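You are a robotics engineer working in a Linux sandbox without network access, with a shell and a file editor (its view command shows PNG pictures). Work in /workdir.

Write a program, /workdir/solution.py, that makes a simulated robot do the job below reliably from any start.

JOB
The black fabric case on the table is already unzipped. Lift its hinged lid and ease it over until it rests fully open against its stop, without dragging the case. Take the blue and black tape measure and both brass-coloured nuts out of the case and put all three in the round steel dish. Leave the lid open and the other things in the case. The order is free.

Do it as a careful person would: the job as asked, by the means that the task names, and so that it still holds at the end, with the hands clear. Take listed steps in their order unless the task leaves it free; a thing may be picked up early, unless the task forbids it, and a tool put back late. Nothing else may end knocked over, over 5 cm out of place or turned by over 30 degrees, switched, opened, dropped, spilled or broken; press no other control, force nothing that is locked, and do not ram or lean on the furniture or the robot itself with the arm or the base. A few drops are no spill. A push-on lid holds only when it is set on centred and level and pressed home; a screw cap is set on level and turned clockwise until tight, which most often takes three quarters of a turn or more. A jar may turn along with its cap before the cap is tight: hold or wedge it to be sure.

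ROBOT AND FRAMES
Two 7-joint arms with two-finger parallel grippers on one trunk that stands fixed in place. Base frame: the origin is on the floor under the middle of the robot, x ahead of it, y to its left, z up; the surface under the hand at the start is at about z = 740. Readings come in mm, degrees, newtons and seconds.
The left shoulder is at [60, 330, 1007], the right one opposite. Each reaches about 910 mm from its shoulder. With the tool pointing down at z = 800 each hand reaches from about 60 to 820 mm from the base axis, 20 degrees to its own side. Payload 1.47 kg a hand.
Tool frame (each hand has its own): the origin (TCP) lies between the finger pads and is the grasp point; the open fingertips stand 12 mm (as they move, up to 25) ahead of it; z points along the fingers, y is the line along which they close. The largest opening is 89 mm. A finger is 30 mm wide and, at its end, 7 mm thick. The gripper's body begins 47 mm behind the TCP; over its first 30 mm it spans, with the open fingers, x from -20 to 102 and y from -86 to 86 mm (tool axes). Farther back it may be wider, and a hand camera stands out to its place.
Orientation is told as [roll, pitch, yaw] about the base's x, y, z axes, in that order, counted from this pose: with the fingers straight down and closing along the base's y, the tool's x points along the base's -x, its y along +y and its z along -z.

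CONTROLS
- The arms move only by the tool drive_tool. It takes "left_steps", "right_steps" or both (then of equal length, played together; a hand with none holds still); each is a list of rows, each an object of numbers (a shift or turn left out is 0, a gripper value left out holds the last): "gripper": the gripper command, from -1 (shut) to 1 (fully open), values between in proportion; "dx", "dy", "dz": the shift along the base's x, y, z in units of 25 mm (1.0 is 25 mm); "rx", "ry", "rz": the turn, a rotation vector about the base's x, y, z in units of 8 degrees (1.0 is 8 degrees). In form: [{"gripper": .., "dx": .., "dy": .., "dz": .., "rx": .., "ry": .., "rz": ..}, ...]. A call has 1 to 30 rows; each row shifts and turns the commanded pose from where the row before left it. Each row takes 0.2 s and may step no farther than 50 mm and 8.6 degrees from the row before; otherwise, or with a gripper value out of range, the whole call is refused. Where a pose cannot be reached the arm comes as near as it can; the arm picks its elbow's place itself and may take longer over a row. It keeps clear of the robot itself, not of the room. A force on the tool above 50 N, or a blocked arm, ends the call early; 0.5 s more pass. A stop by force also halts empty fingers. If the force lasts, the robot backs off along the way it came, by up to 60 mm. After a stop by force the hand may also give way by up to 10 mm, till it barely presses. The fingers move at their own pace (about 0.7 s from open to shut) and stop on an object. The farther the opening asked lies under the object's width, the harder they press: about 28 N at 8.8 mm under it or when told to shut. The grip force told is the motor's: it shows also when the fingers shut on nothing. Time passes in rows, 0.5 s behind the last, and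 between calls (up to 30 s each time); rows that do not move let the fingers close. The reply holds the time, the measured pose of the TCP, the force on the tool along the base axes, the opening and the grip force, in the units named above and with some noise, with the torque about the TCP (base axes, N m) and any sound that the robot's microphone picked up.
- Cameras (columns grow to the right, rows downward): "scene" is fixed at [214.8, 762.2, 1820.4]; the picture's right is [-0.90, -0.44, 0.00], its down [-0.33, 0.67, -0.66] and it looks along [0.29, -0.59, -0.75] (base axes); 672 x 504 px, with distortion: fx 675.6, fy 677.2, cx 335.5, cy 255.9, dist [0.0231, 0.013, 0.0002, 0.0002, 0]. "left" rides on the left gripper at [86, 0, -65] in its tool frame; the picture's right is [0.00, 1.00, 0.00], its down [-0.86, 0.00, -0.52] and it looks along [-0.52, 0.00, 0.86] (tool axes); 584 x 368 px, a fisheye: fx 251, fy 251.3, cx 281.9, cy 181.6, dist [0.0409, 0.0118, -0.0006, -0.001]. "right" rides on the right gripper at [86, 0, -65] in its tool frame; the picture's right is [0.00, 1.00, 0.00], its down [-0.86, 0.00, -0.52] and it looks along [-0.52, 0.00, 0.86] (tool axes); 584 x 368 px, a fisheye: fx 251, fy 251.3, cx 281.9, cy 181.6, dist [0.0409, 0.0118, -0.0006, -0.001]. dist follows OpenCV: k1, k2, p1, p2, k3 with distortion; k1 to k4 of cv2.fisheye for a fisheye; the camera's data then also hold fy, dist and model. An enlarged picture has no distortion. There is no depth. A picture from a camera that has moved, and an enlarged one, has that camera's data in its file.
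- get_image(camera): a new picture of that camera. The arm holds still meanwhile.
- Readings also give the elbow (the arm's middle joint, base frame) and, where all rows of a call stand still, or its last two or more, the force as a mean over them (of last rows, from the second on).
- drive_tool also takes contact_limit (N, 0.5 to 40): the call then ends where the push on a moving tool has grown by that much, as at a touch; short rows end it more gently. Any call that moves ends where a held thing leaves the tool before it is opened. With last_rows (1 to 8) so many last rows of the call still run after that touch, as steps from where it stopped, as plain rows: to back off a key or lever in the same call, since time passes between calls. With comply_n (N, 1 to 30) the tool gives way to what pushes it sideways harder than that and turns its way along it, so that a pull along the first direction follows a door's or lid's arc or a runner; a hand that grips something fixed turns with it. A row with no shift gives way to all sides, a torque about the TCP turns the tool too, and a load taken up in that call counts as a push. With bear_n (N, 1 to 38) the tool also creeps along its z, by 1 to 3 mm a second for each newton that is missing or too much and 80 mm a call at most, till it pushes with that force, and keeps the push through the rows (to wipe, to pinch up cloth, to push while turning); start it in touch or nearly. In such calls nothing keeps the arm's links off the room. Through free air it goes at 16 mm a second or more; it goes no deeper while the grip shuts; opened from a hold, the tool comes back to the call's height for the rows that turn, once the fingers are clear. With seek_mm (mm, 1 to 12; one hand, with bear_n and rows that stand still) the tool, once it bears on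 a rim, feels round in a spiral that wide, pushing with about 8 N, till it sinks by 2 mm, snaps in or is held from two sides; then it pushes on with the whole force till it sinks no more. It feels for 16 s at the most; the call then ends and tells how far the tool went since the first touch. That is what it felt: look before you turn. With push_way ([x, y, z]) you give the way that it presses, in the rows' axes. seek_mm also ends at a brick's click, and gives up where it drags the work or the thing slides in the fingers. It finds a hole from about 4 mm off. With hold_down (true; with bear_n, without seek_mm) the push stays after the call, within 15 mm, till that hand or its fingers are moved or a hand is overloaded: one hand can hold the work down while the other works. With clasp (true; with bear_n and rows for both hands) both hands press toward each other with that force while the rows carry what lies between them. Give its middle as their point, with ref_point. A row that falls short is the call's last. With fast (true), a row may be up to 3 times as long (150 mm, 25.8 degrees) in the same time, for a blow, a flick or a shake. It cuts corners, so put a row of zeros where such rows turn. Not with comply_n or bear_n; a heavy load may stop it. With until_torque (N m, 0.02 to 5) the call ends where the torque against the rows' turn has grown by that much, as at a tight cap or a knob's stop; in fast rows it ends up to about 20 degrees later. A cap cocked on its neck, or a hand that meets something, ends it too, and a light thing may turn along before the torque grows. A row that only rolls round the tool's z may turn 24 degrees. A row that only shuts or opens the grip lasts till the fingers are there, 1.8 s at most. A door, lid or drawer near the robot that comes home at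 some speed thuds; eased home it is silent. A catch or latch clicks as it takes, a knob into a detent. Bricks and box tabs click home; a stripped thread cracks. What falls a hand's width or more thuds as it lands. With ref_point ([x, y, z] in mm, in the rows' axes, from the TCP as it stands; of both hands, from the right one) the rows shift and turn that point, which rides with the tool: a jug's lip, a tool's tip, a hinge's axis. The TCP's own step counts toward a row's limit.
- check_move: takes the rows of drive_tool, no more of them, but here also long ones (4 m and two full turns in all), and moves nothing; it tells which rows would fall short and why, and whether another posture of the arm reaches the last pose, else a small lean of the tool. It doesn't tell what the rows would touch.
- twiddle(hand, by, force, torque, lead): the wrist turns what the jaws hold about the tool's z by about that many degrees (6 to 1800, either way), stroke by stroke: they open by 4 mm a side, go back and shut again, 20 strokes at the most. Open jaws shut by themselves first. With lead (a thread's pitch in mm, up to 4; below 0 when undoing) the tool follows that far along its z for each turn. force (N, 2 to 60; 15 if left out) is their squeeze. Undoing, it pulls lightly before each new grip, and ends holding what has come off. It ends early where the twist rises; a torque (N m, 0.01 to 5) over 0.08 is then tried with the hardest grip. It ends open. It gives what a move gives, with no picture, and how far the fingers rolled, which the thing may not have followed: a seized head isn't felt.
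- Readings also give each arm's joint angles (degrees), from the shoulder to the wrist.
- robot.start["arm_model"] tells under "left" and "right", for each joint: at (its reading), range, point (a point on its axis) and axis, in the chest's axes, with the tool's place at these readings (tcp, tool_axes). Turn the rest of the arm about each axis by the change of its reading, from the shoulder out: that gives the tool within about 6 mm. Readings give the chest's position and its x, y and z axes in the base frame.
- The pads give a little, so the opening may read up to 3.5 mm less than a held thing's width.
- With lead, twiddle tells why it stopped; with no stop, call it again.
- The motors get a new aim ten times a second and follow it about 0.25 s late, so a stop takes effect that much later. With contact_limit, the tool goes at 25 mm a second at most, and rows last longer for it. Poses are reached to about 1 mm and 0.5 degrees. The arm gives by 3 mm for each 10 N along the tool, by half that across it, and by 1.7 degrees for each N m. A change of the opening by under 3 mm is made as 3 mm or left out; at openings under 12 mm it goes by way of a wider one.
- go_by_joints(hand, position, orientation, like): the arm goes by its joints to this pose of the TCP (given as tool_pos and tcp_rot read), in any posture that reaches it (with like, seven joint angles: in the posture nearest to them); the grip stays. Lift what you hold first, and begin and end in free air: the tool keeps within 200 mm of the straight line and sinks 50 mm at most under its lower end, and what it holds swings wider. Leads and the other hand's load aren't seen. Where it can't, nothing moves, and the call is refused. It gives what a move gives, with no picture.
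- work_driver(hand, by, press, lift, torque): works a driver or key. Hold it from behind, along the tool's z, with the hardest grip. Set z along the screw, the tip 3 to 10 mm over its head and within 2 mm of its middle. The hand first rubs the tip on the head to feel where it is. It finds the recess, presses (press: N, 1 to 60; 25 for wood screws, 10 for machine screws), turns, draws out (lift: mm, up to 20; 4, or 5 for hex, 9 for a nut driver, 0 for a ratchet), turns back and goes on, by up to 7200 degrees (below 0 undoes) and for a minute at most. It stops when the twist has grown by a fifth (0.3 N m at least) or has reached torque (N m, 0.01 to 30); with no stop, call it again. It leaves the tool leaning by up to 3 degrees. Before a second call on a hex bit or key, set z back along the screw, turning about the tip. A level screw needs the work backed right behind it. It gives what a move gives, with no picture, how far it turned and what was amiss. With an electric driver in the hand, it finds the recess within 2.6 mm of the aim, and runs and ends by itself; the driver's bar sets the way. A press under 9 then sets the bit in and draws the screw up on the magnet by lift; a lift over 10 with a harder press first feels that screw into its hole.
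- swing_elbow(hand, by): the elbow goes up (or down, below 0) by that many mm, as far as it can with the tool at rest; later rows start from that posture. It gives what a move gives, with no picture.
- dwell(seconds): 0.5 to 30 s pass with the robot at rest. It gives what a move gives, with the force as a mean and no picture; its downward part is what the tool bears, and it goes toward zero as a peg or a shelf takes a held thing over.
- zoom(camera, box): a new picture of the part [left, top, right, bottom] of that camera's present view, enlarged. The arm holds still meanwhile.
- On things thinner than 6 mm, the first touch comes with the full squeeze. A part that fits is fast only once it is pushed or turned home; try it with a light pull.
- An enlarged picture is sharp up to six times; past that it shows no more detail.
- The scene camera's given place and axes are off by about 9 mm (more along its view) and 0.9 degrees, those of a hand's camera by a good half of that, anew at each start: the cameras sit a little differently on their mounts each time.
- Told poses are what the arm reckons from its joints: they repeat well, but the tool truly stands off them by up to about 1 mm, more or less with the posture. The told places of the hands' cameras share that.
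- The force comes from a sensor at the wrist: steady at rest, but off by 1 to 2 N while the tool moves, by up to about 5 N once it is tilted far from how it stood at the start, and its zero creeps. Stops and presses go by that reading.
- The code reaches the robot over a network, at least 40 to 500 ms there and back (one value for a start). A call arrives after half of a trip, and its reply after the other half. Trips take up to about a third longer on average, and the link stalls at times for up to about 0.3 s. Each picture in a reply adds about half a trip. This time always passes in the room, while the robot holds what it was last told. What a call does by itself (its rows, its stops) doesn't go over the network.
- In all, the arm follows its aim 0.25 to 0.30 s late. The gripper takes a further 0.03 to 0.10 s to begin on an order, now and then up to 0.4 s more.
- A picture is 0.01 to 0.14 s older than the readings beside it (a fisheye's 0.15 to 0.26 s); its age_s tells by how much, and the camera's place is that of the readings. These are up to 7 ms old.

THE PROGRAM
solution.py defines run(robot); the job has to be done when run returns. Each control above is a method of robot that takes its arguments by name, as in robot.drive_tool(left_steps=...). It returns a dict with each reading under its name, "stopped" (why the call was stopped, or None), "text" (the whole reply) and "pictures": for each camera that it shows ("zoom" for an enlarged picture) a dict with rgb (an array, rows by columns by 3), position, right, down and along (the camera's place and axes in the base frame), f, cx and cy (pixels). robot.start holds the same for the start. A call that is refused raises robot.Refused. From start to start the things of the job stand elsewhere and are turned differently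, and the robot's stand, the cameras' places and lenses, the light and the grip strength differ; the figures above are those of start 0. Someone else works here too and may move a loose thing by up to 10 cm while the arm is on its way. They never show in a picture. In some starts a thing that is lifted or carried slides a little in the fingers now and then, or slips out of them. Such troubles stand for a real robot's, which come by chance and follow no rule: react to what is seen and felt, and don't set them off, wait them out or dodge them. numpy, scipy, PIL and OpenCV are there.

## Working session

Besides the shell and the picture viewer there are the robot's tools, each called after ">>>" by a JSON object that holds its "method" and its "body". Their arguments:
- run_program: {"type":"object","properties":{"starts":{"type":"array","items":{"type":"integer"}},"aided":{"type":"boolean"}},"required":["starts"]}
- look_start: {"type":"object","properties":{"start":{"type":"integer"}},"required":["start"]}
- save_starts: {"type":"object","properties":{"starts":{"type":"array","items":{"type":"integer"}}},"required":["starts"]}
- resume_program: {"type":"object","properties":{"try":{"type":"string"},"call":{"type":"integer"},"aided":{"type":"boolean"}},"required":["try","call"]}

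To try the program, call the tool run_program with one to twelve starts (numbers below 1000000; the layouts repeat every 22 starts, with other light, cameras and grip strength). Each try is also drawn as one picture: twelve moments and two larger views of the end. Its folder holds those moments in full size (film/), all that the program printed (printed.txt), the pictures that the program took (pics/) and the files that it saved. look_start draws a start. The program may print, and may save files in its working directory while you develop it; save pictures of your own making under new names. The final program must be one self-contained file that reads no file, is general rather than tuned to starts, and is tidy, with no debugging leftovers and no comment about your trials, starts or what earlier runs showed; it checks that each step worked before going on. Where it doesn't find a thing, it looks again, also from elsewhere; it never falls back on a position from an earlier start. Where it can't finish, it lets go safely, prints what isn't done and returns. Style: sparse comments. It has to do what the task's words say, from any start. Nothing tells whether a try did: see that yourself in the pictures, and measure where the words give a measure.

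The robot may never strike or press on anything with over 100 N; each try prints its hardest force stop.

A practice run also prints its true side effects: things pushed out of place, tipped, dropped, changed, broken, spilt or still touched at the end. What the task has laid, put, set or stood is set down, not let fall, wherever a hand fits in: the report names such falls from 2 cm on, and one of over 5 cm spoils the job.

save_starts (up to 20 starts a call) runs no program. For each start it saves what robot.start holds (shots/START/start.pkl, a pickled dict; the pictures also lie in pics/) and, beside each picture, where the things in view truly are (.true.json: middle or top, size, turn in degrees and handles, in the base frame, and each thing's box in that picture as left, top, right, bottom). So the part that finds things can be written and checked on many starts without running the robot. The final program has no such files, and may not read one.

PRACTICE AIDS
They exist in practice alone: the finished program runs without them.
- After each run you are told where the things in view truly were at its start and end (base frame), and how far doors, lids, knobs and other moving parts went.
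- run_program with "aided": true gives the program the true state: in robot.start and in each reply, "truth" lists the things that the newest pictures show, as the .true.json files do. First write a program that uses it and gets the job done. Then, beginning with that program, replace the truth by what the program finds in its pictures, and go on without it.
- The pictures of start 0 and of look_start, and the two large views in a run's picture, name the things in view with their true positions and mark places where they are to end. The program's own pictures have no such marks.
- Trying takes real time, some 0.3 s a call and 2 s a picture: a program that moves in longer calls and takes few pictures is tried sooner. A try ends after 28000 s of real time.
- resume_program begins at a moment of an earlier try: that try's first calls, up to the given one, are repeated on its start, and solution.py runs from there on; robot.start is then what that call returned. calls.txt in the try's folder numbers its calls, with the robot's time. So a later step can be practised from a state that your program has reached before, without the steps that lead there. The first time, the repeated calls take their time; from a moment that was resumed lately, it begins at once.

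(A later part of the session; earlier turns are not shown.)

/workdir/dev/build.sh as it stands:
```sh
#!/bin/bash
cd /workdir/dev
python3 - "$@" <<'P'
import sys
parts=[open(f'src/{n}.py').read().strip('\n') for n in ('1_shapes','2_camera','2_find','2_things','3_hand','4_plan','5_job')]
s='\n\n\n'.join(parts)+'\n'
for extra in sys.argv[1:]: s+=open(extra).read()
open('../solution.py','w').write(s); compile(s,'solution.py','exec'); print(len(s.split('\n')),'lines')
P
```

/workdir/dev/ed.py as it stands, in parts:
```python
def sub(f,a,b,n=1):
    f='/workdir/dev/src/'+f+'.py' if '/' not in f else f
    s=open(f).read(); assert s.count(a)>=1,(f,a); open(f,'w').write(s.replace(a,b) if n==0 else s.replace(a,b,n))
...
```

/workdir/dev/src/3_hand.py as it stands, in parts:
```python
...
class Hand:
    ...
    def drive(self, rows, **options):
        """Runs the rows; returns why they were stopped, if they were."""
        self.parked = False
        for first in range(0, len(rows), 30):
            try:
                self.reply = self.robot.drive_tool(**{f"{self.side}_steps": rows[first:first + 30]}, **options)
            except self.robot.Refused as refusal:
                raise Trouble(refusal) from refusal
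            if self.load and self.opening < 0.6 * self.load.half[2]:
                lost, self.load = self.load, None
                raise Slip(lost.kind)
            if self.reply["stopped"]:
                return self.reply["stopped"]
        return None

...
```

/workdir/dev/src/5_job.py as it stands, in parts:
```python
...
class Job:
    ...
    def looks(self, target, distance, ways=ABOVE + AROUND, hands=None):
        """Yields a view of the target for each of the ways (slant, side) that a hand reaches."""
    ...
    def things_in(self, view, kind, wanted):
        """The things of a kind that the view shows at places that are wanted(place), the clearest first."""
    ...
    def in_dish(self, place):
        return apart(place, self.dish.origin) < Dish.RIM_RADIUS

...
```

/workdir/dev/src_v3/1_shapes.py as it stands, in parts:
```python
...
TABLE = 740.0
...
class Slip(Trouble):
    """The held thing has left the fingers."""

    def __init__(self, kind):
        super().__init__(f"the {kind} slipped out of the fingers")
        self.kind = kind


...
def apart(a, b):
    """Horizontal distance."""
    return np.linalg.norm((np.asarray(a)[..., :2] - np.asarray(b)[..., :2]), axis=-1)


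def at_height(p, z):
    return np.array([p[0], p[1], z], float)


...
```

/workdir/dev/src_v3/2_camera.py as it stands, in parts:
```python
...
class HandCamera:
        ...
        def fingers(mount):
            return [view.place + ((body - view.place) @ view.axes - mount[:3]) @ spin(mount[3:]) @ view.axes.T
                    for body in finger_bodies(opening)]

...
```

```bash
cd /workdir/dev; cat src/4_plan.py
```

```text
# ---------------------------------------------------------------- planning

HOVER = 75.0
CROSSING = 70.0


@dataclass
class Grasp:
    """`rise` is how far above `place` the fingers close to pass over flat things; a `blind` grasp is not aimed anew."""
    hand: Hand
    place: np.ndarray
    axes: np.ndarray
    opening: float
    cost: float
    rise: float = 0.0
    blind: bool = False


def lid_path(case, end, tilt):
    """Poses that keep the lid's corner loosely between the pads from where it stands to its stop, and let it go."""
    upright = attitude(case.yaw + 90 + 90 * end, tilt, case.yaw + 90 + 90 * end)
    thickness = Case.LID_OUTER - Case.LID_INNER
    last = Case.STOP + 2

    def pose(angle, out=0.0):
        roll = np.clip(angle - 90, -30, 48)
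        skew = np.radians(angle - 90 - roll)
        radius = np.interp(angle, [130, Case.STOP], [166, 178])
        opening = max(np.interp(angle, [case.angle, case.angle + 12], [58, 28]), thickness + 15 + 42 * abs(np.sin(skew)))
        resting = Case.LID_OUTER - (opening / 2 - (Case.LID_EDGE - radius) * np.sin(skew)) / np.cos(skew)
        height = np.interp(angle, [case.angle, case.angle + 30], [(Case.LID_INNER + Case.LID_OUTER) / 2, resting])
        place = case.hinge + replace(case, angle=angle).lid_axes @ [105 * end, radius + out, height]
        return place, spin(roll * level(case.yaw)) @ upright, opening

    angles = np.r_[np.arange(case.angle, last - 12, 2.0), np.arange(max(case.angle, last - 12), last + 0.1, 0.75)]
    place, axes, opening = pose(case.angle)
    back = -unit(axes[:, 2] - case.lid_axes[:, 2] * (axes[:, 2] @ case.lid_axes[:, 2]))
    entry = [(place + d * back, axes, opening) for d in np.arange(95, -1, -5)]
    return entry, [pose(a) for a in angles] + [pose(last, out) for out in np.arange(3, 46, 3)]


def plan_lid(hands, case, dish):
    """The hand, the lid's corner and the tilt that open the lid with most reach to spare."""
    plans = []
    for hand, end, tilt in product(hands, (-1, 1), (45, 30, 15)):
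        entry, arc = lid_path(case, end, tilt)
        poses = entry[::4] + arc[::4] + arc[-1:]
        if not all(hand.reaches(place, axes) for place, axes, _ in poses):
            continue
        points = np.vstack([place + gripper_points(opening) @ axes.T for place, axes, opening in poses])
        if points[:, 2].min() > TABLE + 8 and dish.distance(points).min() > 8:
            plans.append((max(hand.stretch(*pose[:2]) for pose in poses) - 2 * tilt, hand, end, tilt))
    if not plans:
        raise Trouble("no hand reaches the lid")
    return min(plans, key=lambda plan: plan[0])[1:]


def grasp_attitudes(hand, thing):
    """The ways to close on the thing as (axes, width between the pads, cost), the cheapest first."""
    outward, normal = hand.outward(thing.centre), thing.axes[:, 2]
    if thing.kind == "nut":
        lines = [(outward + 90 + turn, 21.0, 0.0) for turn in range(-90, 90, 15)]
    elif thing.on_edge:
        lines = [(azimuth(normal), 2 * thing.half[2], 0.0)]
    else:
        lines = [(azimuth(thing.axes[:, k]) + turn, 2 * thing.half[k] + abs(turn) / 5, abs(turn) / 3 - 2 * k)
                 for k in (0, 1) for turn in (0, -15, 15, -30, 30)]
        lines = [(closing, width, cost + 30 * abs(normal @ level(closing))) for closing, width, cost in lines]
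    ways = []
    for (closing, width, cost), side in product(lines, (-90, 90)):
        heading = closing + side
        twist = wrap(heading - outward)
        forward = level(heading) * np.sign(np.cos(np.radians(twist)) + 1e-6)
        sideways = level(closing) * np.sign(level(closing) @ level(outward) + 1e-6)
        for lean, tip in product(range(0, 51, 4), (0, 6, 12, 18)):
            slant = lean * forward + tip * sideways
            axes = attitude(heading, np.linalg.norm(slant), azimuth(slant))
            if thing.kind == "tape" and thing.on_edge and tip == 0:
                axes = spin(np.degrees(np.cross(axes[:, 1], normal * np.sign(normal @ axes[:, 1])))) @ axes
            ways.append((axes, width, cost + 0.25 * lean + 1.2 * tip + abs(twist) / 30))
    return sorted(ways, key=lambda way: way[2])


@cache
def swept_by_fingertips(opening):
    return lattice(range(-16, 17, 4), np.linspace(-1, 1, 27) * (opening / 2 + 7), (fingertip(opening),))


def room_at(place, axes, opening, obstacles):
    """Least distance of the obstacles from the gripper and the gap between its fingers, on the way down to the pose."""
    points = place + gripper_points(opening) @ axes.T
    between = place + swept_by_fingertips(opening) @ axes.T
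    return clearance(np.vstack([between] + [points + h * UP for h in (0, 12, 30)]), obstacles)


def grasp_place(thing, axes, width, opening, offset):
    """The tool's place that holds the thing `offset` off its usual seat in the fingers."""
    if thing.kind == "tape" and thing.on_edge:
        return thing.centre - axes @ np.add(offset, (0, 0, 12))
    place = thing.centre - axes @ np.add(offset, (np.clip(-30 * axes[2, 0], -7, 7), 0, fingertip(width) - 4))
    lowest = (place + swept_by_fingertips(opening) @ axes.T)[:, 2].min()
    gap = lowest - (thing.centre[2] - thing.half[2])
    if thing.kind == "nut":
        return place + (2 - gap) * UP
    return place + (3 + fingertip(width) - fingertip(opening) - gap) * axes[:, 2] / axes[2, 2]


def purchase(nut, place, axes):
    """The share of a nut's flat that the worse of the two pads covers."""
    across = unit(at_height(axes[:, 1], 0))
    flats = lattice((-9.5, 9.5), np.linspace(-5, 5, 6), np.linspace(-5, 5, 8)) @ [across, np.cross(UP, across), UP]
    x, _, z = ((nut.centre + flats - place) @ axes).T
    return ((np.abs(x) < 13.7) & (z < fingertip(19))).reshape(2, -1).mean(axis=1).min()


def plan_grasp(hand, thing, obstacles, clutter, failed):
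    """The cheapest way for this hand to take the thing, shunning the closing lines of failed grasps."""
    if thing.kind == "nut":
        fits = [(44, (0, 0, 0), 0), (36, (0, 0, 0), 2), (30, (0, 0, 0), 5)]
        fits += [(36, (dx, dy, 0), 5) for dx, dy in product((-8, 0, 8), (-5, 0, 5)) if dx or dy]
    elif thing.on_edge:
        fits = [(62, (0, 0, 0), 0), (50, (0, 0, 0), 3), (62, (0, 0, 9), 4), (50, (0, -5, 0), 5), (50, (0, 5, 0), 5)]
    else:
        fits = [(FULL_OPENING, (dx, dy, 0), abs(dx) / 3 + abs(dy) / 2) for dx, dy in product((0, -12, 12), (0, -5, 5))]
    best = None
    for axes, width, base_cost in grasp_attitudes(hand, thing):
        if best and base_cost > best.cost:
            break
        for opening, offset, extra in fits:
            place = grasp_place(thing, axes, width, opening, offset)
            if not all(hand.reaches(place + h * UP, axes) for h in (0, HOVER + 25)):
                break
            swept = place + swept_by_fingertips(opening) @ axes.T
            taken = clutter(swept) if swept[:, 2].min() < thing.bottom + 12 else 0.0
            rise = 5.3 if taken > 0.03 else 0.0
            hold = purchase(thing, place + rise * UP, axes) if thing.kind == "nut" else 1.0
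            if hold < 0.3:
                continue
            room = room_at(place, axes, opening, obstacles)
            cost = base_cost + extra + 10 * (1 - hold) + 1.5 * max(0, 7 - room) + 4 * max(0, 2 - room)
            cost += 22 * np.sqrt(taken) + 8 * sum(abs(old.axes[:, 1] @ axes[:, 1]) > 0.93 for old in failed if old)
            if room > -0.5 and (best is None or cost < best.cost):
                best = Grasp(hand, place, axes, opening, cost, rise)
    return best


def plan_slide(nut, obstacles, clutter, shoulder):
    """The shift along the floor that takes a nut to where there is room around it."""
    def crowding(shift):
        goal = nut.centre + shift
        lane = (np.linspace(nut.centre + 0.2 * shift, goal, 8)[:, None] + circle(7, 8)).reshape(-1, 3)
        around = goal + np.vstack([circle(radius, 24) for radius in (12, 20, 28)])
        cramped = 2 * max(0, -clearance(lane, obstacles)) + 0.03 * max(0, 40 - clearance(goal[None], obstacles))
        return 3 * np.sqrt(clutter(lane)) + 2 * clutter(around) + cramped + apart(goal, shoulder) / 800

    return min((length * level(way) for length, way in product((25, 35), range(0, 360, 15))), key=crowding)


def plan_press(hand, nut, obstacles, shift):
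    """The cheapest way for this hand to stand its shut fingertips on the nut and follow the shift.

    They bear behind the nut's middle, or it would tip over.
    """
    heel = nut.centre - 5 * unit(shift)
    best = None
    for axes, _, base_cost in grasp_attitudes(hand, nut):
        if best and base_cost > best.cost:
            break
        for dx, dy in product((0, -7, 7), (0, -2.5, 2.5, -5, 5)):
            place = heel - axes @ [dx + np.clip(-120 * axes[2, 0], -14, 14), dy, fingertip(0)]
            place += (nut.centre[2] + nut.half[2] - (place + swept_by_fingertips(0) @ axes.T)[:, 2].min()) * UP
            if not all(hand.reaches(p, axes) for p in (place, place + shift, place + (HOVER + 25) * UP)):
                break
            room = min(room_at(place + share * shift, axes, 0, obstacles) for share in (0, 0.5, 1))
            cost = base_cost + np.hypot(dx, 2 * dy) + max(0, 2 - room)
            if room > -1 and (best is None or cost < best.cost):
                best = Grasp(hand, place, axes, 44.0, cost)
    return best


def leeway(points, dish, placed):
    """Clearance in the dish, counted most strictly towards the tape measure, which could be tipped over."""
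    others = [clearance(points, [thing]) + 4 * (thing.kind == "nut") for thing in placed]
    return np.min([dish.distance(points, from_within=True).min(axis=-1) + 2, *others], axis=0)


def plan_set_down(hand, dish, placed, more_to_come, margin):
    """Pose at which the load stands on the dish's floor, `margin` clear of the wall and of what lies there already."""
    source, upright = hand.taken_at
    thing = hand.load_at(source, upright)
    floor = dish.origin + Dish.FLOOR * UP
    grid = floor + lattice(np.arange(-54, 55, 4), np.arange(-54, 55, 4), (0,))
    grid = grid[apart(grid, floor) <= 54]
    free = np.min([o.distance(grid + 8 * UP) for o in [dish] + placed], axis=0)
    spots = grid[free > min(thing.half[2], free.max() - 2)]
    raised = (thing.centre[2] - thing.bottom) * UP
    shape = np.vstack([source + gripper_points(min(hand.opening + 9, FULL_OPENING)) @ upright.T, thing.points()])
    shape = shape[shape[:, 2] < thing.bottom + 95] - thing.centre
    facing = wrap(hand.outward(floor) - swing_and_heading(upright)[1])
    out_of_the_way = apart(spots, source) * (0.08 if thing.kind == "tape" else -0.04)
    best = None
    for twist in range(-120, 121, 15):
        turn = spin((facing + twist) * UP)
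        axes, offset = turn @ upright, raised + turn @ (source - thing.centre)
        room = leeway(spots[:, None] + raised + shape @ turn.T, dish, placed)
        score = 3 * np.minimum(room, margin) + 0.2 * np.minimum(room, 2 * margin) - abs(twist) / 25 + out_of_the_way
        if more_to_come:
            taken = replace(thing, centre=raised, axes=turn @ thing.axes)
            score += 0.7 * np.minimum(taken.distance(grid[None, ::3] + 8 * UP - spots[:, None]), free[::3]).max(axis=1)
        for i in np.argsort(-score)[:40]:
            if best and score[i] <= best[0]:
                break
            if all(hand.reaches(spots[i] + offset + h * UP, axes) for h in (0, HOVER)):
                best = (score[i], spots[i] + offset, axes)
    if not best:
        raise Trouble("the hand does not reach into the dish")
    return best[1:]


def plan_carry(hand, place, axes, dish, placed):
    """Places for the tool that end over `place`, as low as the load and the fingers clear everything."""
    shape = np.vstack([gripper_points(hand.opening), hand.load.points()]) @ axes.T
    back = min(apart(hand.place, place), 130) * unit(at_height(hand.place - place, 0))
    needed = np.clip(leeway(place + shape, dish, placed) - 1, 3, 7)
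    on_table = TABLE - shape[:, 2].min()
    tape_lies_about = all(thing.kind != "tape" for thing in [hand.load] + placed)
    least = 100 if tape_lies_about else Dish.RIM + 8 + 0.75 * hand.load.half[2]
    for lift, bend in product(np.arange(least, 130, 5), (0, -25, 25, -50, 50)):
        over = at_height(place, on_table + lift)
        line = np.linspace(over + spin(bend * UP) @ back, over, 30)
        gate = at_height(line[0], on_table + max(lift, CROSSING))
        rim = line[np.argmax(apart(line + axes @ hand.load.centre, dish.origin) < Dish.RIM_RADIUS)]
        if hand.reaches(gate, axes) and leeway(line[:, None] + shape, dish, placed).min() > needed:
            return [gate, rim, over]
    return [over]


def view_pose(hand, target, distance, slant=0.0, side=0.0):
    """A pose that shows the target from `distance`, `slant` off the vertical towards the azimuth `side`."""
    eye = target + distance * (UP * np.cos(np.radians(slant)) + level(side) * np.sin(np.radians(slant)))
    for back in (0, 15, 30, 45):
        outward = hand.outward(target)
        tilt = spin(back * level(outward - 90))
        for lean in (20, 10, 30, 0):
            axes = tilt @ spin(0.7 * slant * level(side + 90)) @ attitude(outward, lean, outward)
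            place = target + tilt @ (eye - target) - axes @ CAMERA_ON_TOOL
            if hand.reaches(place, axes) and (place + gripper_points(FULL_OPENING) @ axes.T)[:, 2].min() > TABLE + 100:
                return place, axes
    return None
```

```bash
cd /workdir/dev; cat src/5_job.py
```

```text
# ---------------------------------------------------------------- the job

class Job:
    WANTED = {"tape": 1, "nut": 2}
    WIDTHS = {"tape": (27, 80), "nut": (8, 23)}
    HEAVIEST = {"tape": 4.0, "nut": 1.2}
    CONVINCING = 0.6
    ABOVE, AROUND = [(0, 0)], [(28, side) for side in (90, 270, 180, 0)]

    def __init__(self, robot):
        self.robot = robot
        self.hands = [Hand(robot, side) for side in ("left", "right")]
        self.hand = None
        self.case = self.dish = None
        self.lid_open = False
        self.placed = []
        self.tries = []
        self.efforts = dict.fromkeys(self.WANTED, 0)
        self.slides = 0
        self.last_seen = WORK_AREA

    # ------------------------------------------------------------ going and looking

    @property
    def safe_height(self):
        return TABLE + (140 if self.lid_open else 260)

    def go(self, hand, place, axes, opening=FULL_OPENING):
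        for other in self.hands:
            if other is not hand and not other.parked:
                other.park(self.safe_height)
        self.hand = hand
        hand.travel(place, axes, self.safe_height, opening=None if hand.load else opening)

    def looks(self, target, distance, ways=ABOVE + AROUND, hands=None):
        """Yields a view of the target for each of the ways (slant, side) that a hand reaches."""
        hands = [hand for hand in self.hands if hand.load] or hands
        hands = hands or sorted(self.hands, key=lambda hand: apart(hand.shoulder, target) + 250 * hand.parked)
        for slant, side in ways:
            for hand in hands:
                pose = view_pose(hand, target, distance, slant, hand.outward(target) + side)
                if not pose:
                    continue
                try:
                    self.go(hand, *pose)
                except Trouble as trouble:
                    print(trouble)
                    continue
                yield hand.look()
                hands = [hand]
                break

    def look_at(self, target, distance, hands=None):
        for view in self.looks(target, distance, hands=hands):
            return view
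        raise Trouble("no hand can look there")

    def hands_for(self, place):
        """The hands in the order of their fitness to carry something from there to the dish."""
        return sorted(self.hands, key=lambda hand: apart([place, self.dish.origin], hand.shoulder).max())

    def scene(self):
        picture = self.robot.get_image(camera="scene")["pictures"]["scene"]
        return View(picture, tint=View(picture).cast())

    def table_looks(self, near):
        """Yields views that together cover the table within reach, the nearest first."""
        for target in sorted(lattice((400, 700), (-450, -150, 150, 450), (TABLE,)), key=lambda p: apart(p, near)):
            yield from self.looks(target, 380, self.ABOVE)

    def first_views(self):
        pictures = self.robot.start["pictures"]
        return [View(pictures["scene"])] + [hand.camera.view(pictures[hand.side], hand.place, hand.axes, hand.opening)
                                            for hand in self.hands]

    # ------------------------------------------------------------ the case and the dish

    def find_case(self, views):
        elsewhere = self.table_looks(WORK_AREA)
        for _ in range(4):
            rough = search_case(views)
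            for close in islice(self.looks(rough.origin, 400), 3):
                views = views + [close]
                fit = track_case(close, search_case(views))
                if fit.support > self.CONVINCING:
                    self.case = fit.found
                    return
            views = [self.scene(), *islice(elsewhere, 2)]
        raise Trouble("the case was not found")

    def case_stands_still(self, view):
        """Corrects the case's place by the view; false if it is not about where it was."""
        fit = track_case(view, self.case)
        if fit.support < self.CONVINCING:
            return False
        before, self.case = self.case, replace(fit.found, angle=Case.STOP) if self.lid_open else fit.found
        return apart(before.origin, self.case.origin) < 10

    def check_lid(self):
        view = self.look_at(self.case.hinge, 380, self.hands_for(self.case.origin))
        fit = track_case(view, self.case, range(20, 171, 30))
        if fit.support > self.CONVINCING:
            self.case = fit.found
        else:
            self.lid_open = False
            self.find_case([view, self.scene()])
        self.lid_open = self.case.angle > Case.STOP - 6

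    def track_dish(self, view, radius=130):
        """Corrects the places of the dish and of what lies in it; false if the view does not show it."""
        for dish, score in search_dish(view, self.dish.origin, radius):
            fit = fit_dish(view, dish)
            if score > 0.45 and fit.support > 0.5:
                self.placed = [replace(t, centre=t.centre + fit.found.origin - self.dish.origin) for t in self.placed]
                self.dish = fit.found
                return True
        return False

    def find_dish(self, views):
        elsewhere = self.table_looks(WORK_AREA)
        while views:
            guesses = [guess for view in views for guess in search_dish(view, WORK_AREA, 650) if guess[1] > 0.35]
            for self.dish, _ in sorted(guesses, key=lambda guess: -guess[1])[:3]:
                if any(self.track_dish(view, 70) for view in islice(self.looks(self.dish.origin, 330), 2)):
                    return
            views = list(islice(elsewhere, 2))
        raise Trouble("the dish was not found")

    # ------------------------------------------------------------ the lid

    def open_lid(self):
        for _ in range(4):
            try:
                self.swing_lid()
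            except Trouble as trouble:
                print(trouble)
            self.check_lid()
            if self.lid_open:
                return
        raise Trouble("the lid did not open")

    def swing_lid(self):
        hand = plan_lid(self.hands, self.case, self.dish)[0]
        self.case_stands_still(self.look_at(self.case.origin, 400, [hand]))
        hand, end, tilt = plan_lid([hand], self.case, self.dish)
        self.go(hand, *lid_path(self.case, end, tilt)[0][0])
        if not self.case_stands_still(hand.look()):
            raise Trouble("the case is not where it was")
        entry, _ = lid_path(self.case, end, tilt)
        hand.travel(*entry[0][:2], self.safe_height)
        if hand.follow(entry, contact_limit=6) or not self.case_stands_still(hand.look()):
            hand.move(entry[0][:2], step=8)
            raise Trouble("the fingers did not get around the lid")
        _, arc = lid_path(self.case, end, tilt)
        if hand.follow(arc, contact_limit=8):
            along = self.case.axes[:, 0]
            hand.shift(45 * unit(np.cross(along, np.cross(hand.place - self.case.hinge, along))), step=3)
        hand.shift(110 * UP)
        hand.park(self.safe_height)

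    # ------------------------------------------------------------ finding the things

    def things_in(self, view, kind, wanted):
        """The things of a kind that the view shows at places that are wanted(place), the clearest first."""
        if kind == "nut":
            nuts = sorted(nuts_in(view, self.case, self.dish), key=lambda seen: not seen[1])
            return [nut for nut, _ in nuts if wanted(nut.centre)]
        fits = (TapeFinder([view]).search(place, floor_height(place, self.case, self.dish))
                for place in blue_places(view, self.case, self.dish) if wanted(place))
        return [tape for tape, match in islice(fits, 3) if match > self.CONVINCING]

    def in_dish(self, place):
        return apart(place, self.dish.origin) < Dish.RIM_RADIUS

    def count(self, kind):
        return sum(thing.kind == kind for thing in self.placed)

    def missing(self):
        return [kind for kind, number in self.WANTED.items() if self.count(kind) < number]

    def take_stock(self, expected):
        """Looks into the dish, from more sides while it shows less than expected."""
        self.placed = []
        for view in self.looks(self.dish.origin, 270):
            if not self.track_dish(view):
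                self.find_dish([view, self.scene()])
                view = self.look_at(self.dish.origin, 270)
            for kind, number in expected.items():
                for thing in self.things_in(view, kind, self.in_dish) if self.count(kind) < number else ():
                    known = any(t.kind == kind and apart(t.centre, thing.centre) < 18 for t in self.placed)
                    if self.count(kind) < number and self.dish.holds(thing) and not known:
                        self.placed.append(thing)
            if len(self.placed) == sum(expected.values()):
                return

    def next_thing(self):
        """A thing to move, with a close view of it: first the tape measure, which is in the way, unless it keeps failing."""
        view = self.look_at(self.case.origin, 270, self.hands_for(self.case.origin))
        if not self.case_stands_still(view):
            self.check_lid()
            view = self.look_at(self.case.origin, 270)
        for kind in sorted(self.WANTED, key=lambda kind: self.efforts[kind] // (5 * self.WANTED[kind])):
            self.efforts[kind] += kind in self.missing()
            things = self.things_in(view, kind, lambda p: self.case.outside(p) < 0)
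            if things:
                return min(things, key=lambda thing: len(self.failed_grasps(thing)) // 2), view
            if kind in self.missing():
                found = self.find_elsewhere(kind)
                if found:
                    return found
                self.efforts[kind] += 5 * self.WANTED[kind]
        return None

    def from_two_sides(self, thing, view):
        """The thing as the view and a slanted one show it, which tells its height too; None if they do not agree."""
        for other in islice(self.looks(at_height(thing.centre, TABLE), 270, self.AROUND[1:]), 2):
            if thing.kind == "nut":
                seen = triangulate(thing, view, self.things_in(other, "nut", lambda p: True), other)
            else:
                seen, match = TapeFinder([view, other]).search(thing.centre, floor_height(thing.centre, self.case, self.dish))
                seen = seen if match > self.CONVINCING else None
            if seen:
                return seen
        return None

    def find_elsewhere(self, kind):
        """A thing of this kind anywhere outside the dish, with a close view of it."""
        refuted = []

        def worth_a_look(place):
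            return (not self.in_dish(place) and all(apart(place, other) > 30 for other in refuted)
                    and min(apart(place, hand.shoulder) for hand in self.hands) < 850)

        for far in chain([self.scene()], self.table_looks(self.last_seen), self.looks(self.case.origin, 270)):
            if kind == "nut":
                places = [nut.centre for nut in self.things_in(far, kind, worth_a_look)]
            else:
                places = blue_places(far, self.case, self.dish)
            for place in filter(worth_a_look, sorted(places, key=lambda p: apart(p, self.last_seen))):
                for close in islice(self.looks(at_height(place, TABLE), 260), 2):
                    for thing in self.things_in(close, kind, lambda p: apart(p, place) < 70 and not self.in_dish(p)):
                        confirmed = thing if kind == "nut" else self.from_two_sides(thing, close)
                        if confirmed:
                            return confirmed, close
                refuted.append(place)
        return None

    # ------------------------------------------------------------ moving the things

    def recognise(self, view, thing, within):
        """The thing as the view shows it, if it has stayed in its place."""
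        if thing.kind == "tape":
            seen = [tape for tape, match in [TapeFinder([view]).track(thing)] if match > self.CONVINCING]
        else:
            seen = [nut for nut, _ in nuts_in(view, self.case, self.dish)]
        seen = min(seen, key=lambda other: apart(other.centre, thing.centre), default=None)
        if not seen or apart(seen.centre, thing.centre) > within:
            raise Trouble(f"the {thing.kind} is not where it was")
        return seen

    def aim(self, thing, grasp, within):
        """Looks again and moves the grasp along with the thing's corrected place."""
        view = grasp.hand.look()
        if grasp.blind or thing.kind == "nut" and self.case.hides(thing, view.place):
            return thing
        seen = self.recognise(view, thing, within)
        turn = spin(wrap(azimuth(seen.axes[:, 2]) - azimuth(thing.axes[:, 2])) * UP * thing.on_edge)
        centre = at_height(seen.centre, thing.centre[2])
        grasp.place, grasp.axes = centre + turn @ (grasp.place - thing.centre), turn @ grasp.axes
        return replace(seen, centre=centre)

    def approach(self, thing, grasp):
        """Brings the fingers close over the thing; returns it as it was last seen."""
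        self.go(grasp.hand, grasp.place + HOVER * UP, grasp.axes, grasp.opening)
        thing = self.aim(thing, grasp, 14)
        if grasp.hand.move((grasp.place + (25 if thing.kind == "nut" else 50) * UP, grasp.axes), step=12):
            raise Trouble("the fingers met something")
        return self.aim(thing, grasp, 7)

    def get_around(self, thing, grasp):
        hand = grasp.hand
        if thing.kind == "nut":
            touch = hand.lower(grasp.place, grasp.axes)
            if touch is None:
                hand.move((grasp.place, grasp.axes), step=2)
            elif touch < 5:
                hand.shift(max(2.5, grasp.rise - touch) * UP, step=2)
            else:
                raise Trouble("the fingers did not get down beside the nut")
            return
        if hand.move((grasp.place, grasp.axes), step=4, contact_limit=4):
            if hand.place[2] > grasp.place[2] + 8:
                raise Trouble("the fingers did not get down beside the tape")
            hand.shift(4 * UP, step=2)
        if not grasp.blind:
            self.recognise(hand.look(), thing, 9)

    def lift(self, thing, grasp, tare):
        """Shuts the fingers and lifts a little; lets go again if the width or the weight is not the thing's."""
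        hand, (least, most) = grasp.hand, self.WIDTHS[thing.kind]
        hand.grip(0)
        if least < hand.opening < most:
            hand.take(thing)
            hand.shift(15 * UP, step=5)
            hand.rest()
            if tare - hand.force[2] < self.HEAVIEST[thing.kind]:
                return
            hand.move(hand.taken_at, step=3)
            hand.load = None
        hand.grip(grasp.opening)
        raise Trouble(f"the fingers did not close on the {thing.kind} alone")

    @contextmanager
    def backing_off(self, grasp):
        """Takes the fingers back up after a failure."""
        try:
            yield
        except Trouble:
            grasp.hand.rise_to(grasp.place[2] + HOVER)
            raise

    def pick_up(self, thing, grasp):
        with self.backing_off(grasp):
            thing = self.approach(thing, grasp)
            tare = grasp.hand.force[2]
            self.get_around(thing, grasp)
            self.lift(thing, grasp, tare)

    def slide_free(self, nut, obstacles, clutter):
        """Slides a nut under the shut fingertips to where there is room to grasp it."""
        hands = self.hands_for(nut.centre)
        shift = plan_slide(nut, obstacles, clutter, hands[0].shoulder)
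        press = first_of(plan_press(hand, nut, obstacles, shift) for hand in hands)
        if not press:
            raise Trouble("no hand reaches the nut")
        with self.backing_off(press):
            self.approach(nut, press)
            press.hand.grip(0)
            if press.hand.lower(press.place, press.axes) is None:
                raise Trouble("the fingertips missed the nut")
            press.hand.shift(shift, step=3, bear_n=3, push_way=(-UP).tolist())
            press.hand.shift(40 * UP, step=12)

    def carry(self, hand, place, axes):
        for stop in plan_carry(hand, place, axes, self.dish, self.placed):
            hand.travel(stop, axes, stop[2], step=20)

    def set_down(self, hand):
        for attempt in range(5):
            more_to_come = len(self.placed) + 1 < sum(self.WANTED.values())
            place, axes = plan_set_down(hand, self.dish, self.placed, more_to_come, margin=7 + 5 * attempt)
            self.carry(hand, place, axes)
            fit, height = fit_dish(hand.look(), self.dish), hand.place[2]
            if fit.support > 0.37 - 0.07 * attempt and apart(fit.found.origin, self.dish.origin) < 9:
                place = place + fit.found.origin - self.dish.origin
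                hand.move((at_height(place, height), axes), step=5)
                touch = hand.lower(place, axes)
                if touch is not None and touch < hand.load.half[2] + 2.5 + 3 * attempt:
                    hand.let_go()
                    return
                hand.move((at_height(place, height), axes), step=12)
            self.take_stock({kind: self.count(kind) for kind in self.WANTED})
        raise Trouble(f"the {hand.load.kind} found no room in the dish")

    def put_back(self, hand):
        place, axes = hand.taken_at
        hand.travel(place + 30 * UP, axes, self.safe_height + 20, step=22)
        hand.lower(place, axes)
        hand.let_go()

    def move_to_dish(self, thing, grasp):
        try:
            self.pick_up(thing, grasp)
            try:
                self.set_down(grasp.hand)
            finally:
                if grasp.hand.load:
                    self.put_back(grasp.hand)
        except Slip as slip:
            print(slip)
            self.last_seen = grasp.hand.place
            self.robot.dwell(seconds=3)
            if apart(self.last_seen, self.dish.origin) > 2 * Dish.RIM_RADIUS:
                return
        self.take_stock({kind: min(self.count(kind) + (kind == thing.kind), number) for kind, number in self.WANTED.items()})

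    def failed_grasps(self, thing):
        """The planned grasps, or None, of all tries that have left the thing where it is."""
        return [grasp for old, grasp in self.tries if old.kind == thing.kind and apart(old.centre, thing.centre) < 20]

    def work_on(self, thing, view):
        """Moves the thing to the dish, or, if it is a nut that is hemmed in, onto free floor."""
        self.last_seen, failed = thing.centre, self.failed_grasps(thing)
        if len(failed) > (thing.kind == "nut"):
            thing = self.from_two_sides(thing, view) or thing
        others = [other for kind in self.WANTED for other in self.things_in(
            view, kind, lambda p: 15 + 30 * (kind == thing.kind == "tape") < apart(p, thing.centre) < 200)]
        obstacles = [self.case, self.dish] + others
        clutter = clutter_around(view, thing, obstacles)
        grasp = first_of(plan_grasp(hand, thing, obstacles, clutter, failed) for hand in self.hands_for(thing.centre))
        self.tries.append((thing, grasp))
        if thing.kind == "nut" and (not grasp or len(failed) > 2) and self.slides < 4:
            self.slides += 1
            self.slide_free(thing, obstacles, clutter)
        elif grasp:
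            self.slides = 0
            self.move_to_dish(thing, replace(grasp, blind=len(failed) % 3 == 2))
        else:
            raise Trouble(f"no hand can grasp the {thing.kind}")

    def fill_dish(self):
        for _ in range(16):
            found = self.next_thing()
            if not found:
                return
            try:
                self.work_on(*found)
            except Trouble as trouble:
                print(trouble)

    # ------------------------------------------------------------ the whole

    def work(self):
        views = self.first_views()
        self.find_dish(views)
        self.find_case(views)
        self.lid_open = self.case.angle > Case.STOP - 6
        for _ in range(2):
            if not self.lid_open:
                self.open_lid()
            self.fill_dish()
            self.check_lid()
            self.take_stock(self.WANTED)
            if self.lid_open and not self.missing():
                return

    def withdraw(self):
        for hand in self.hands:
            if hand.load:
                hand.lower(hand.place - (hand.load_at(hand.place, hand.axes).bottom - TABLE) * UP, hand.axes)
                hand.let_go()
            if not hand.parked:
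                hand.park(self.safe_height)

    def report(self):
        undone = [] if self.lid_open else ["the lid is not open"]
        undone += [f"{number - self.count(kind)} x {kind} not in the dish"
                   for kind, number in self.WANTED.items() if self.count(kind) < number]
        print("Not done: " + "; ".join(undone) if undone else "Done: the lid is open and all three things are in the dish.")


def run(robot):
    job = Job(robot)
    for stage in (job.work, job.withdraw):
        try:
            stage()
        except Trouble as trouble:
            print(trouble)
    job.report()
```

```bash
cd /workdir/dev; cp -r src src_v4; python3 - <<'P'
from ed import *
f='src/5_job.py'
sub(f,'''    def things_in(self, view, kind, wanted):
''','''    def things_in(self, view, kind, wanted, least=CONVINCING):
''')
sub(f,'''        return [tape for tape, match in islice(fits, 3) if match > self.CONVINCING]
''','''        return [tape for tape, match in islice(fits, 3) if match > least]
''')
sub(f,'''                for close in islice(self.looks(at_height(place, TABLE), 260), 2):
                    for thing in self.things_in(close, kind, lambda p: apart(p, place) < 70 and not self.in_dish(p)):
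''','''                for close in islice(self.looks(at_height(place, TABLE), 260), 2):
                    for thing in self.things_in(close, kind, lambda p: apart(p, place) < 70 and not self.in_dish(p), 0.4):
''')
sub(f,'''replace(grasp, blind=len(failed) % 3 == 2))''','''replace(grasp, blind=len(failed) % 3 > (thing.kind == "nut")))''')
f='src/1_shapes.py'
sub(f,'''    """The held thing has left the fingers."""

    def __init__(self, kind):
        super().__init__(f"the {kind} slipped out of the fingers")
        self.kind = kind
''','''    """The held thing has left the fingers."""
''')
sub('src/3_hand.py','raise Slip(lost.kind)','raise Slip(f"the {lost.kind} slipped out of the fingers")')
P
grep -n "\.kind" fault*.py rec.py | head; cat rec.py; ./build.sh rec.py; python3 t_place.py 2>&1 | tail -8
```

```text
fault.py:9:        kind=hand.load.kind
fault2.py:9:        if hand.load.kind=='nut' and todo:
rec.py:34:    if isinstance(v,Thing): return f"{v.kind}{v.centre.round(1).tolist()}"+(f" n{azimuth(v.axes[:,2]):.0f} z{v.axes[2].round(2).tolist()}" if v.kind=='tape' else '')


import pickle, sys, traceback, time
class Rec:
    def __init__(s, robot):
        s._r=robot; s.start=robot.start; s.Refused=robot.Refused; s.last={}; s.n=0; s.known=[]; s.log=open('log.txt','w',buffering=1)
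        s.last={'left':robot.start,'right':robot.start}
        pickle.dump(robot.start,open('start.pkl','wb'))
    def tag(s):
        names=[f.name for f in traceback.extract_stack() if hasattr(Job,f.name) and f.name not in('work','looks','go','fill_dish','move_to_dish','work_on','backing_off','__init__')]
        return '-'.join(names[-2:])
    def note(s,r,h):
        s.last[h]=r
        print(f"[{s.tag()}] t{r['t']} {h} {r[h+'_tool_pos']} {r[h+'_tcp_rot']} F{r[h+'_contact_force']} w{r[h+'_gripper_width']} q{[r[h+'_joint angles'][i] for i in (3,5,6)]}", *[l.replace('the force on the tool changed by as much as was asked; the commanded pose now lies on the row\'s line, as far along as the tool got','TOUCH') for l in r['text'].split('\n') if not l.startswith(('t:','left','right','chest'))],file=s.log)
        return r
    def drive_tool(s,**k):
        h='left' if 'left_steps' in k else 'right'; r=s._r.drive_tool(**k)
        if k[h+'_steps']==[{}] and not r['stopped']: s.last[h]=r; return r
        return s.note(r,h)
    def go_by_joints(s,**k): return s.note(s._r.go_by_joints(**k),k['hand'])
    def dwell(s,**k): return s._r.dwell(**k)
    def get_image(s,camera):
        r=s._r.get_image(camera=camera); truth=r.get('truth') or []; s.n+=1; tag=s.tag()
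        print('  PIC',s.n,camera,tag,file=s.log)
        for t in truth:
            if t['name'] in ('axle nut','tape measure','parts dish','zip case','kit hex key','spoke key','magnet disc'):
                key=(t['name'],*t['centre'])
                if not any(k[0]==key[0] and np.linalg.norm(np.subtract(k[1:],key[1:]))<2.5 for k in s.known):
                    s.known.append(key); print('    TRUTH',t['name'],t['centre'],t['yaw'],t['tilt'],t['foot_top_z'],file=s.log)
        state=s.last.get(camera,s.start)
        pickle.dump(dict(pic=r['pictures'][camera],cam=camera,tag=tag,truth=truth,state={k:v for k,v in state.items() if k not in('pictures','truth')}),open(f'p{s.n:02d}_{tag}.pkl','wb'))
        return r
def _brief(v):
    if isinstance(v,Thing): return f"{v.kind}{v.centre.round(1).tolist()}"+(f" n{azimuth(v.axes[:,2]):.0f} z{v.axes[2].round(2).tolist()}" if v.kind=='tape' else '')
    if isinstance(v,Grasp): return f"Grasp({v.place.round(1).tolist()} swing{np.round(swing_and_heading(v.axes)[0]).tolist()} head{swing_and_heading(v.axes)[1]:.0f} o{v.opening} c{v.cost:.1f} r{v.rise})"
    if isinstance(v,Fit): return f"Fit({np.round(astuple(v.found),1).tolist()} s{v.support:.2f})"
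    if isinstance(v,(Case,Dish)): return str(np.round(astuple(v),1).tolist())
    if isinstance(v,(list,tuple)): return '['+', '.join(map(_brief,v))+']'
    if isinstance(v,np.ndarray): return str(v.round(1).tolist()) if v.size<4 else '..'
    if isinstance(v,(float,np.floating)): return f'{v:.2f}'
    return str(v) if isinstance(v,(bool,int,str,type(None),np.bool_)) else type(v).__name__
_run=run
def run(robot):
    rec=Rec(robot); g=globals(); _print=print
    def traced(f,name,extra=None):
        def w(*a,**k):
            t=time.process_time(); r=f(*a,**k); _print('    ',name,_brief(r),_brief(extra(a[0])) if extra else '',f'{time.process_time()-t:.1f}s',file=rec.log); return r
        return w
    for n in ('search_case','track_case','search_dish','fit_dish','plan_grasp','plan_slide','plan_press','plan_set_down','plan_carry','nuts_in'): g[n]=traced(g[n],n)
    TapeFinder.refine=traced(TapeFinder.refine,'tape'); Hand.lower=traced(Hand.lower,'lower')
    Job.take_stock=traced(Job.take_stock,'stock',lambda j:j.placed)
    def both(*a,**k):
        _print(*a,**k)
        if not k: _print('SAY',*a,file=rec.log)
    g['print']=both
    _run(rec)
1700 lines
18 [48, 27, 7] [40, 35, 5, 8] [40, 32, 6, 9, 5]
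19 [48, 27, 7] [40, 32, 7, 11] [40, 35, 6, 9, 3]
20 [48, 27, 6] [40, 32, 7, 11] [40, 35, 5, 7, 3]
21 [48, 27, 6] [40, 34, 5, 9] [40, 40, 6, 10, 7]
[48.  24.2  5.7 40.1 31.6  4.4  6.5 40.1 27.9  4.8  6.5  2.4]
[48.  26.2  6.8 40.1 34.9  6.1  8.6 40.1 34.3  6.2  8.5  5.3]
[48.  28.4  8.8 40.1 42.   9.4 11.1 40.1 42.4  8.5 10.8 13.4]
0.6169266700744629
```

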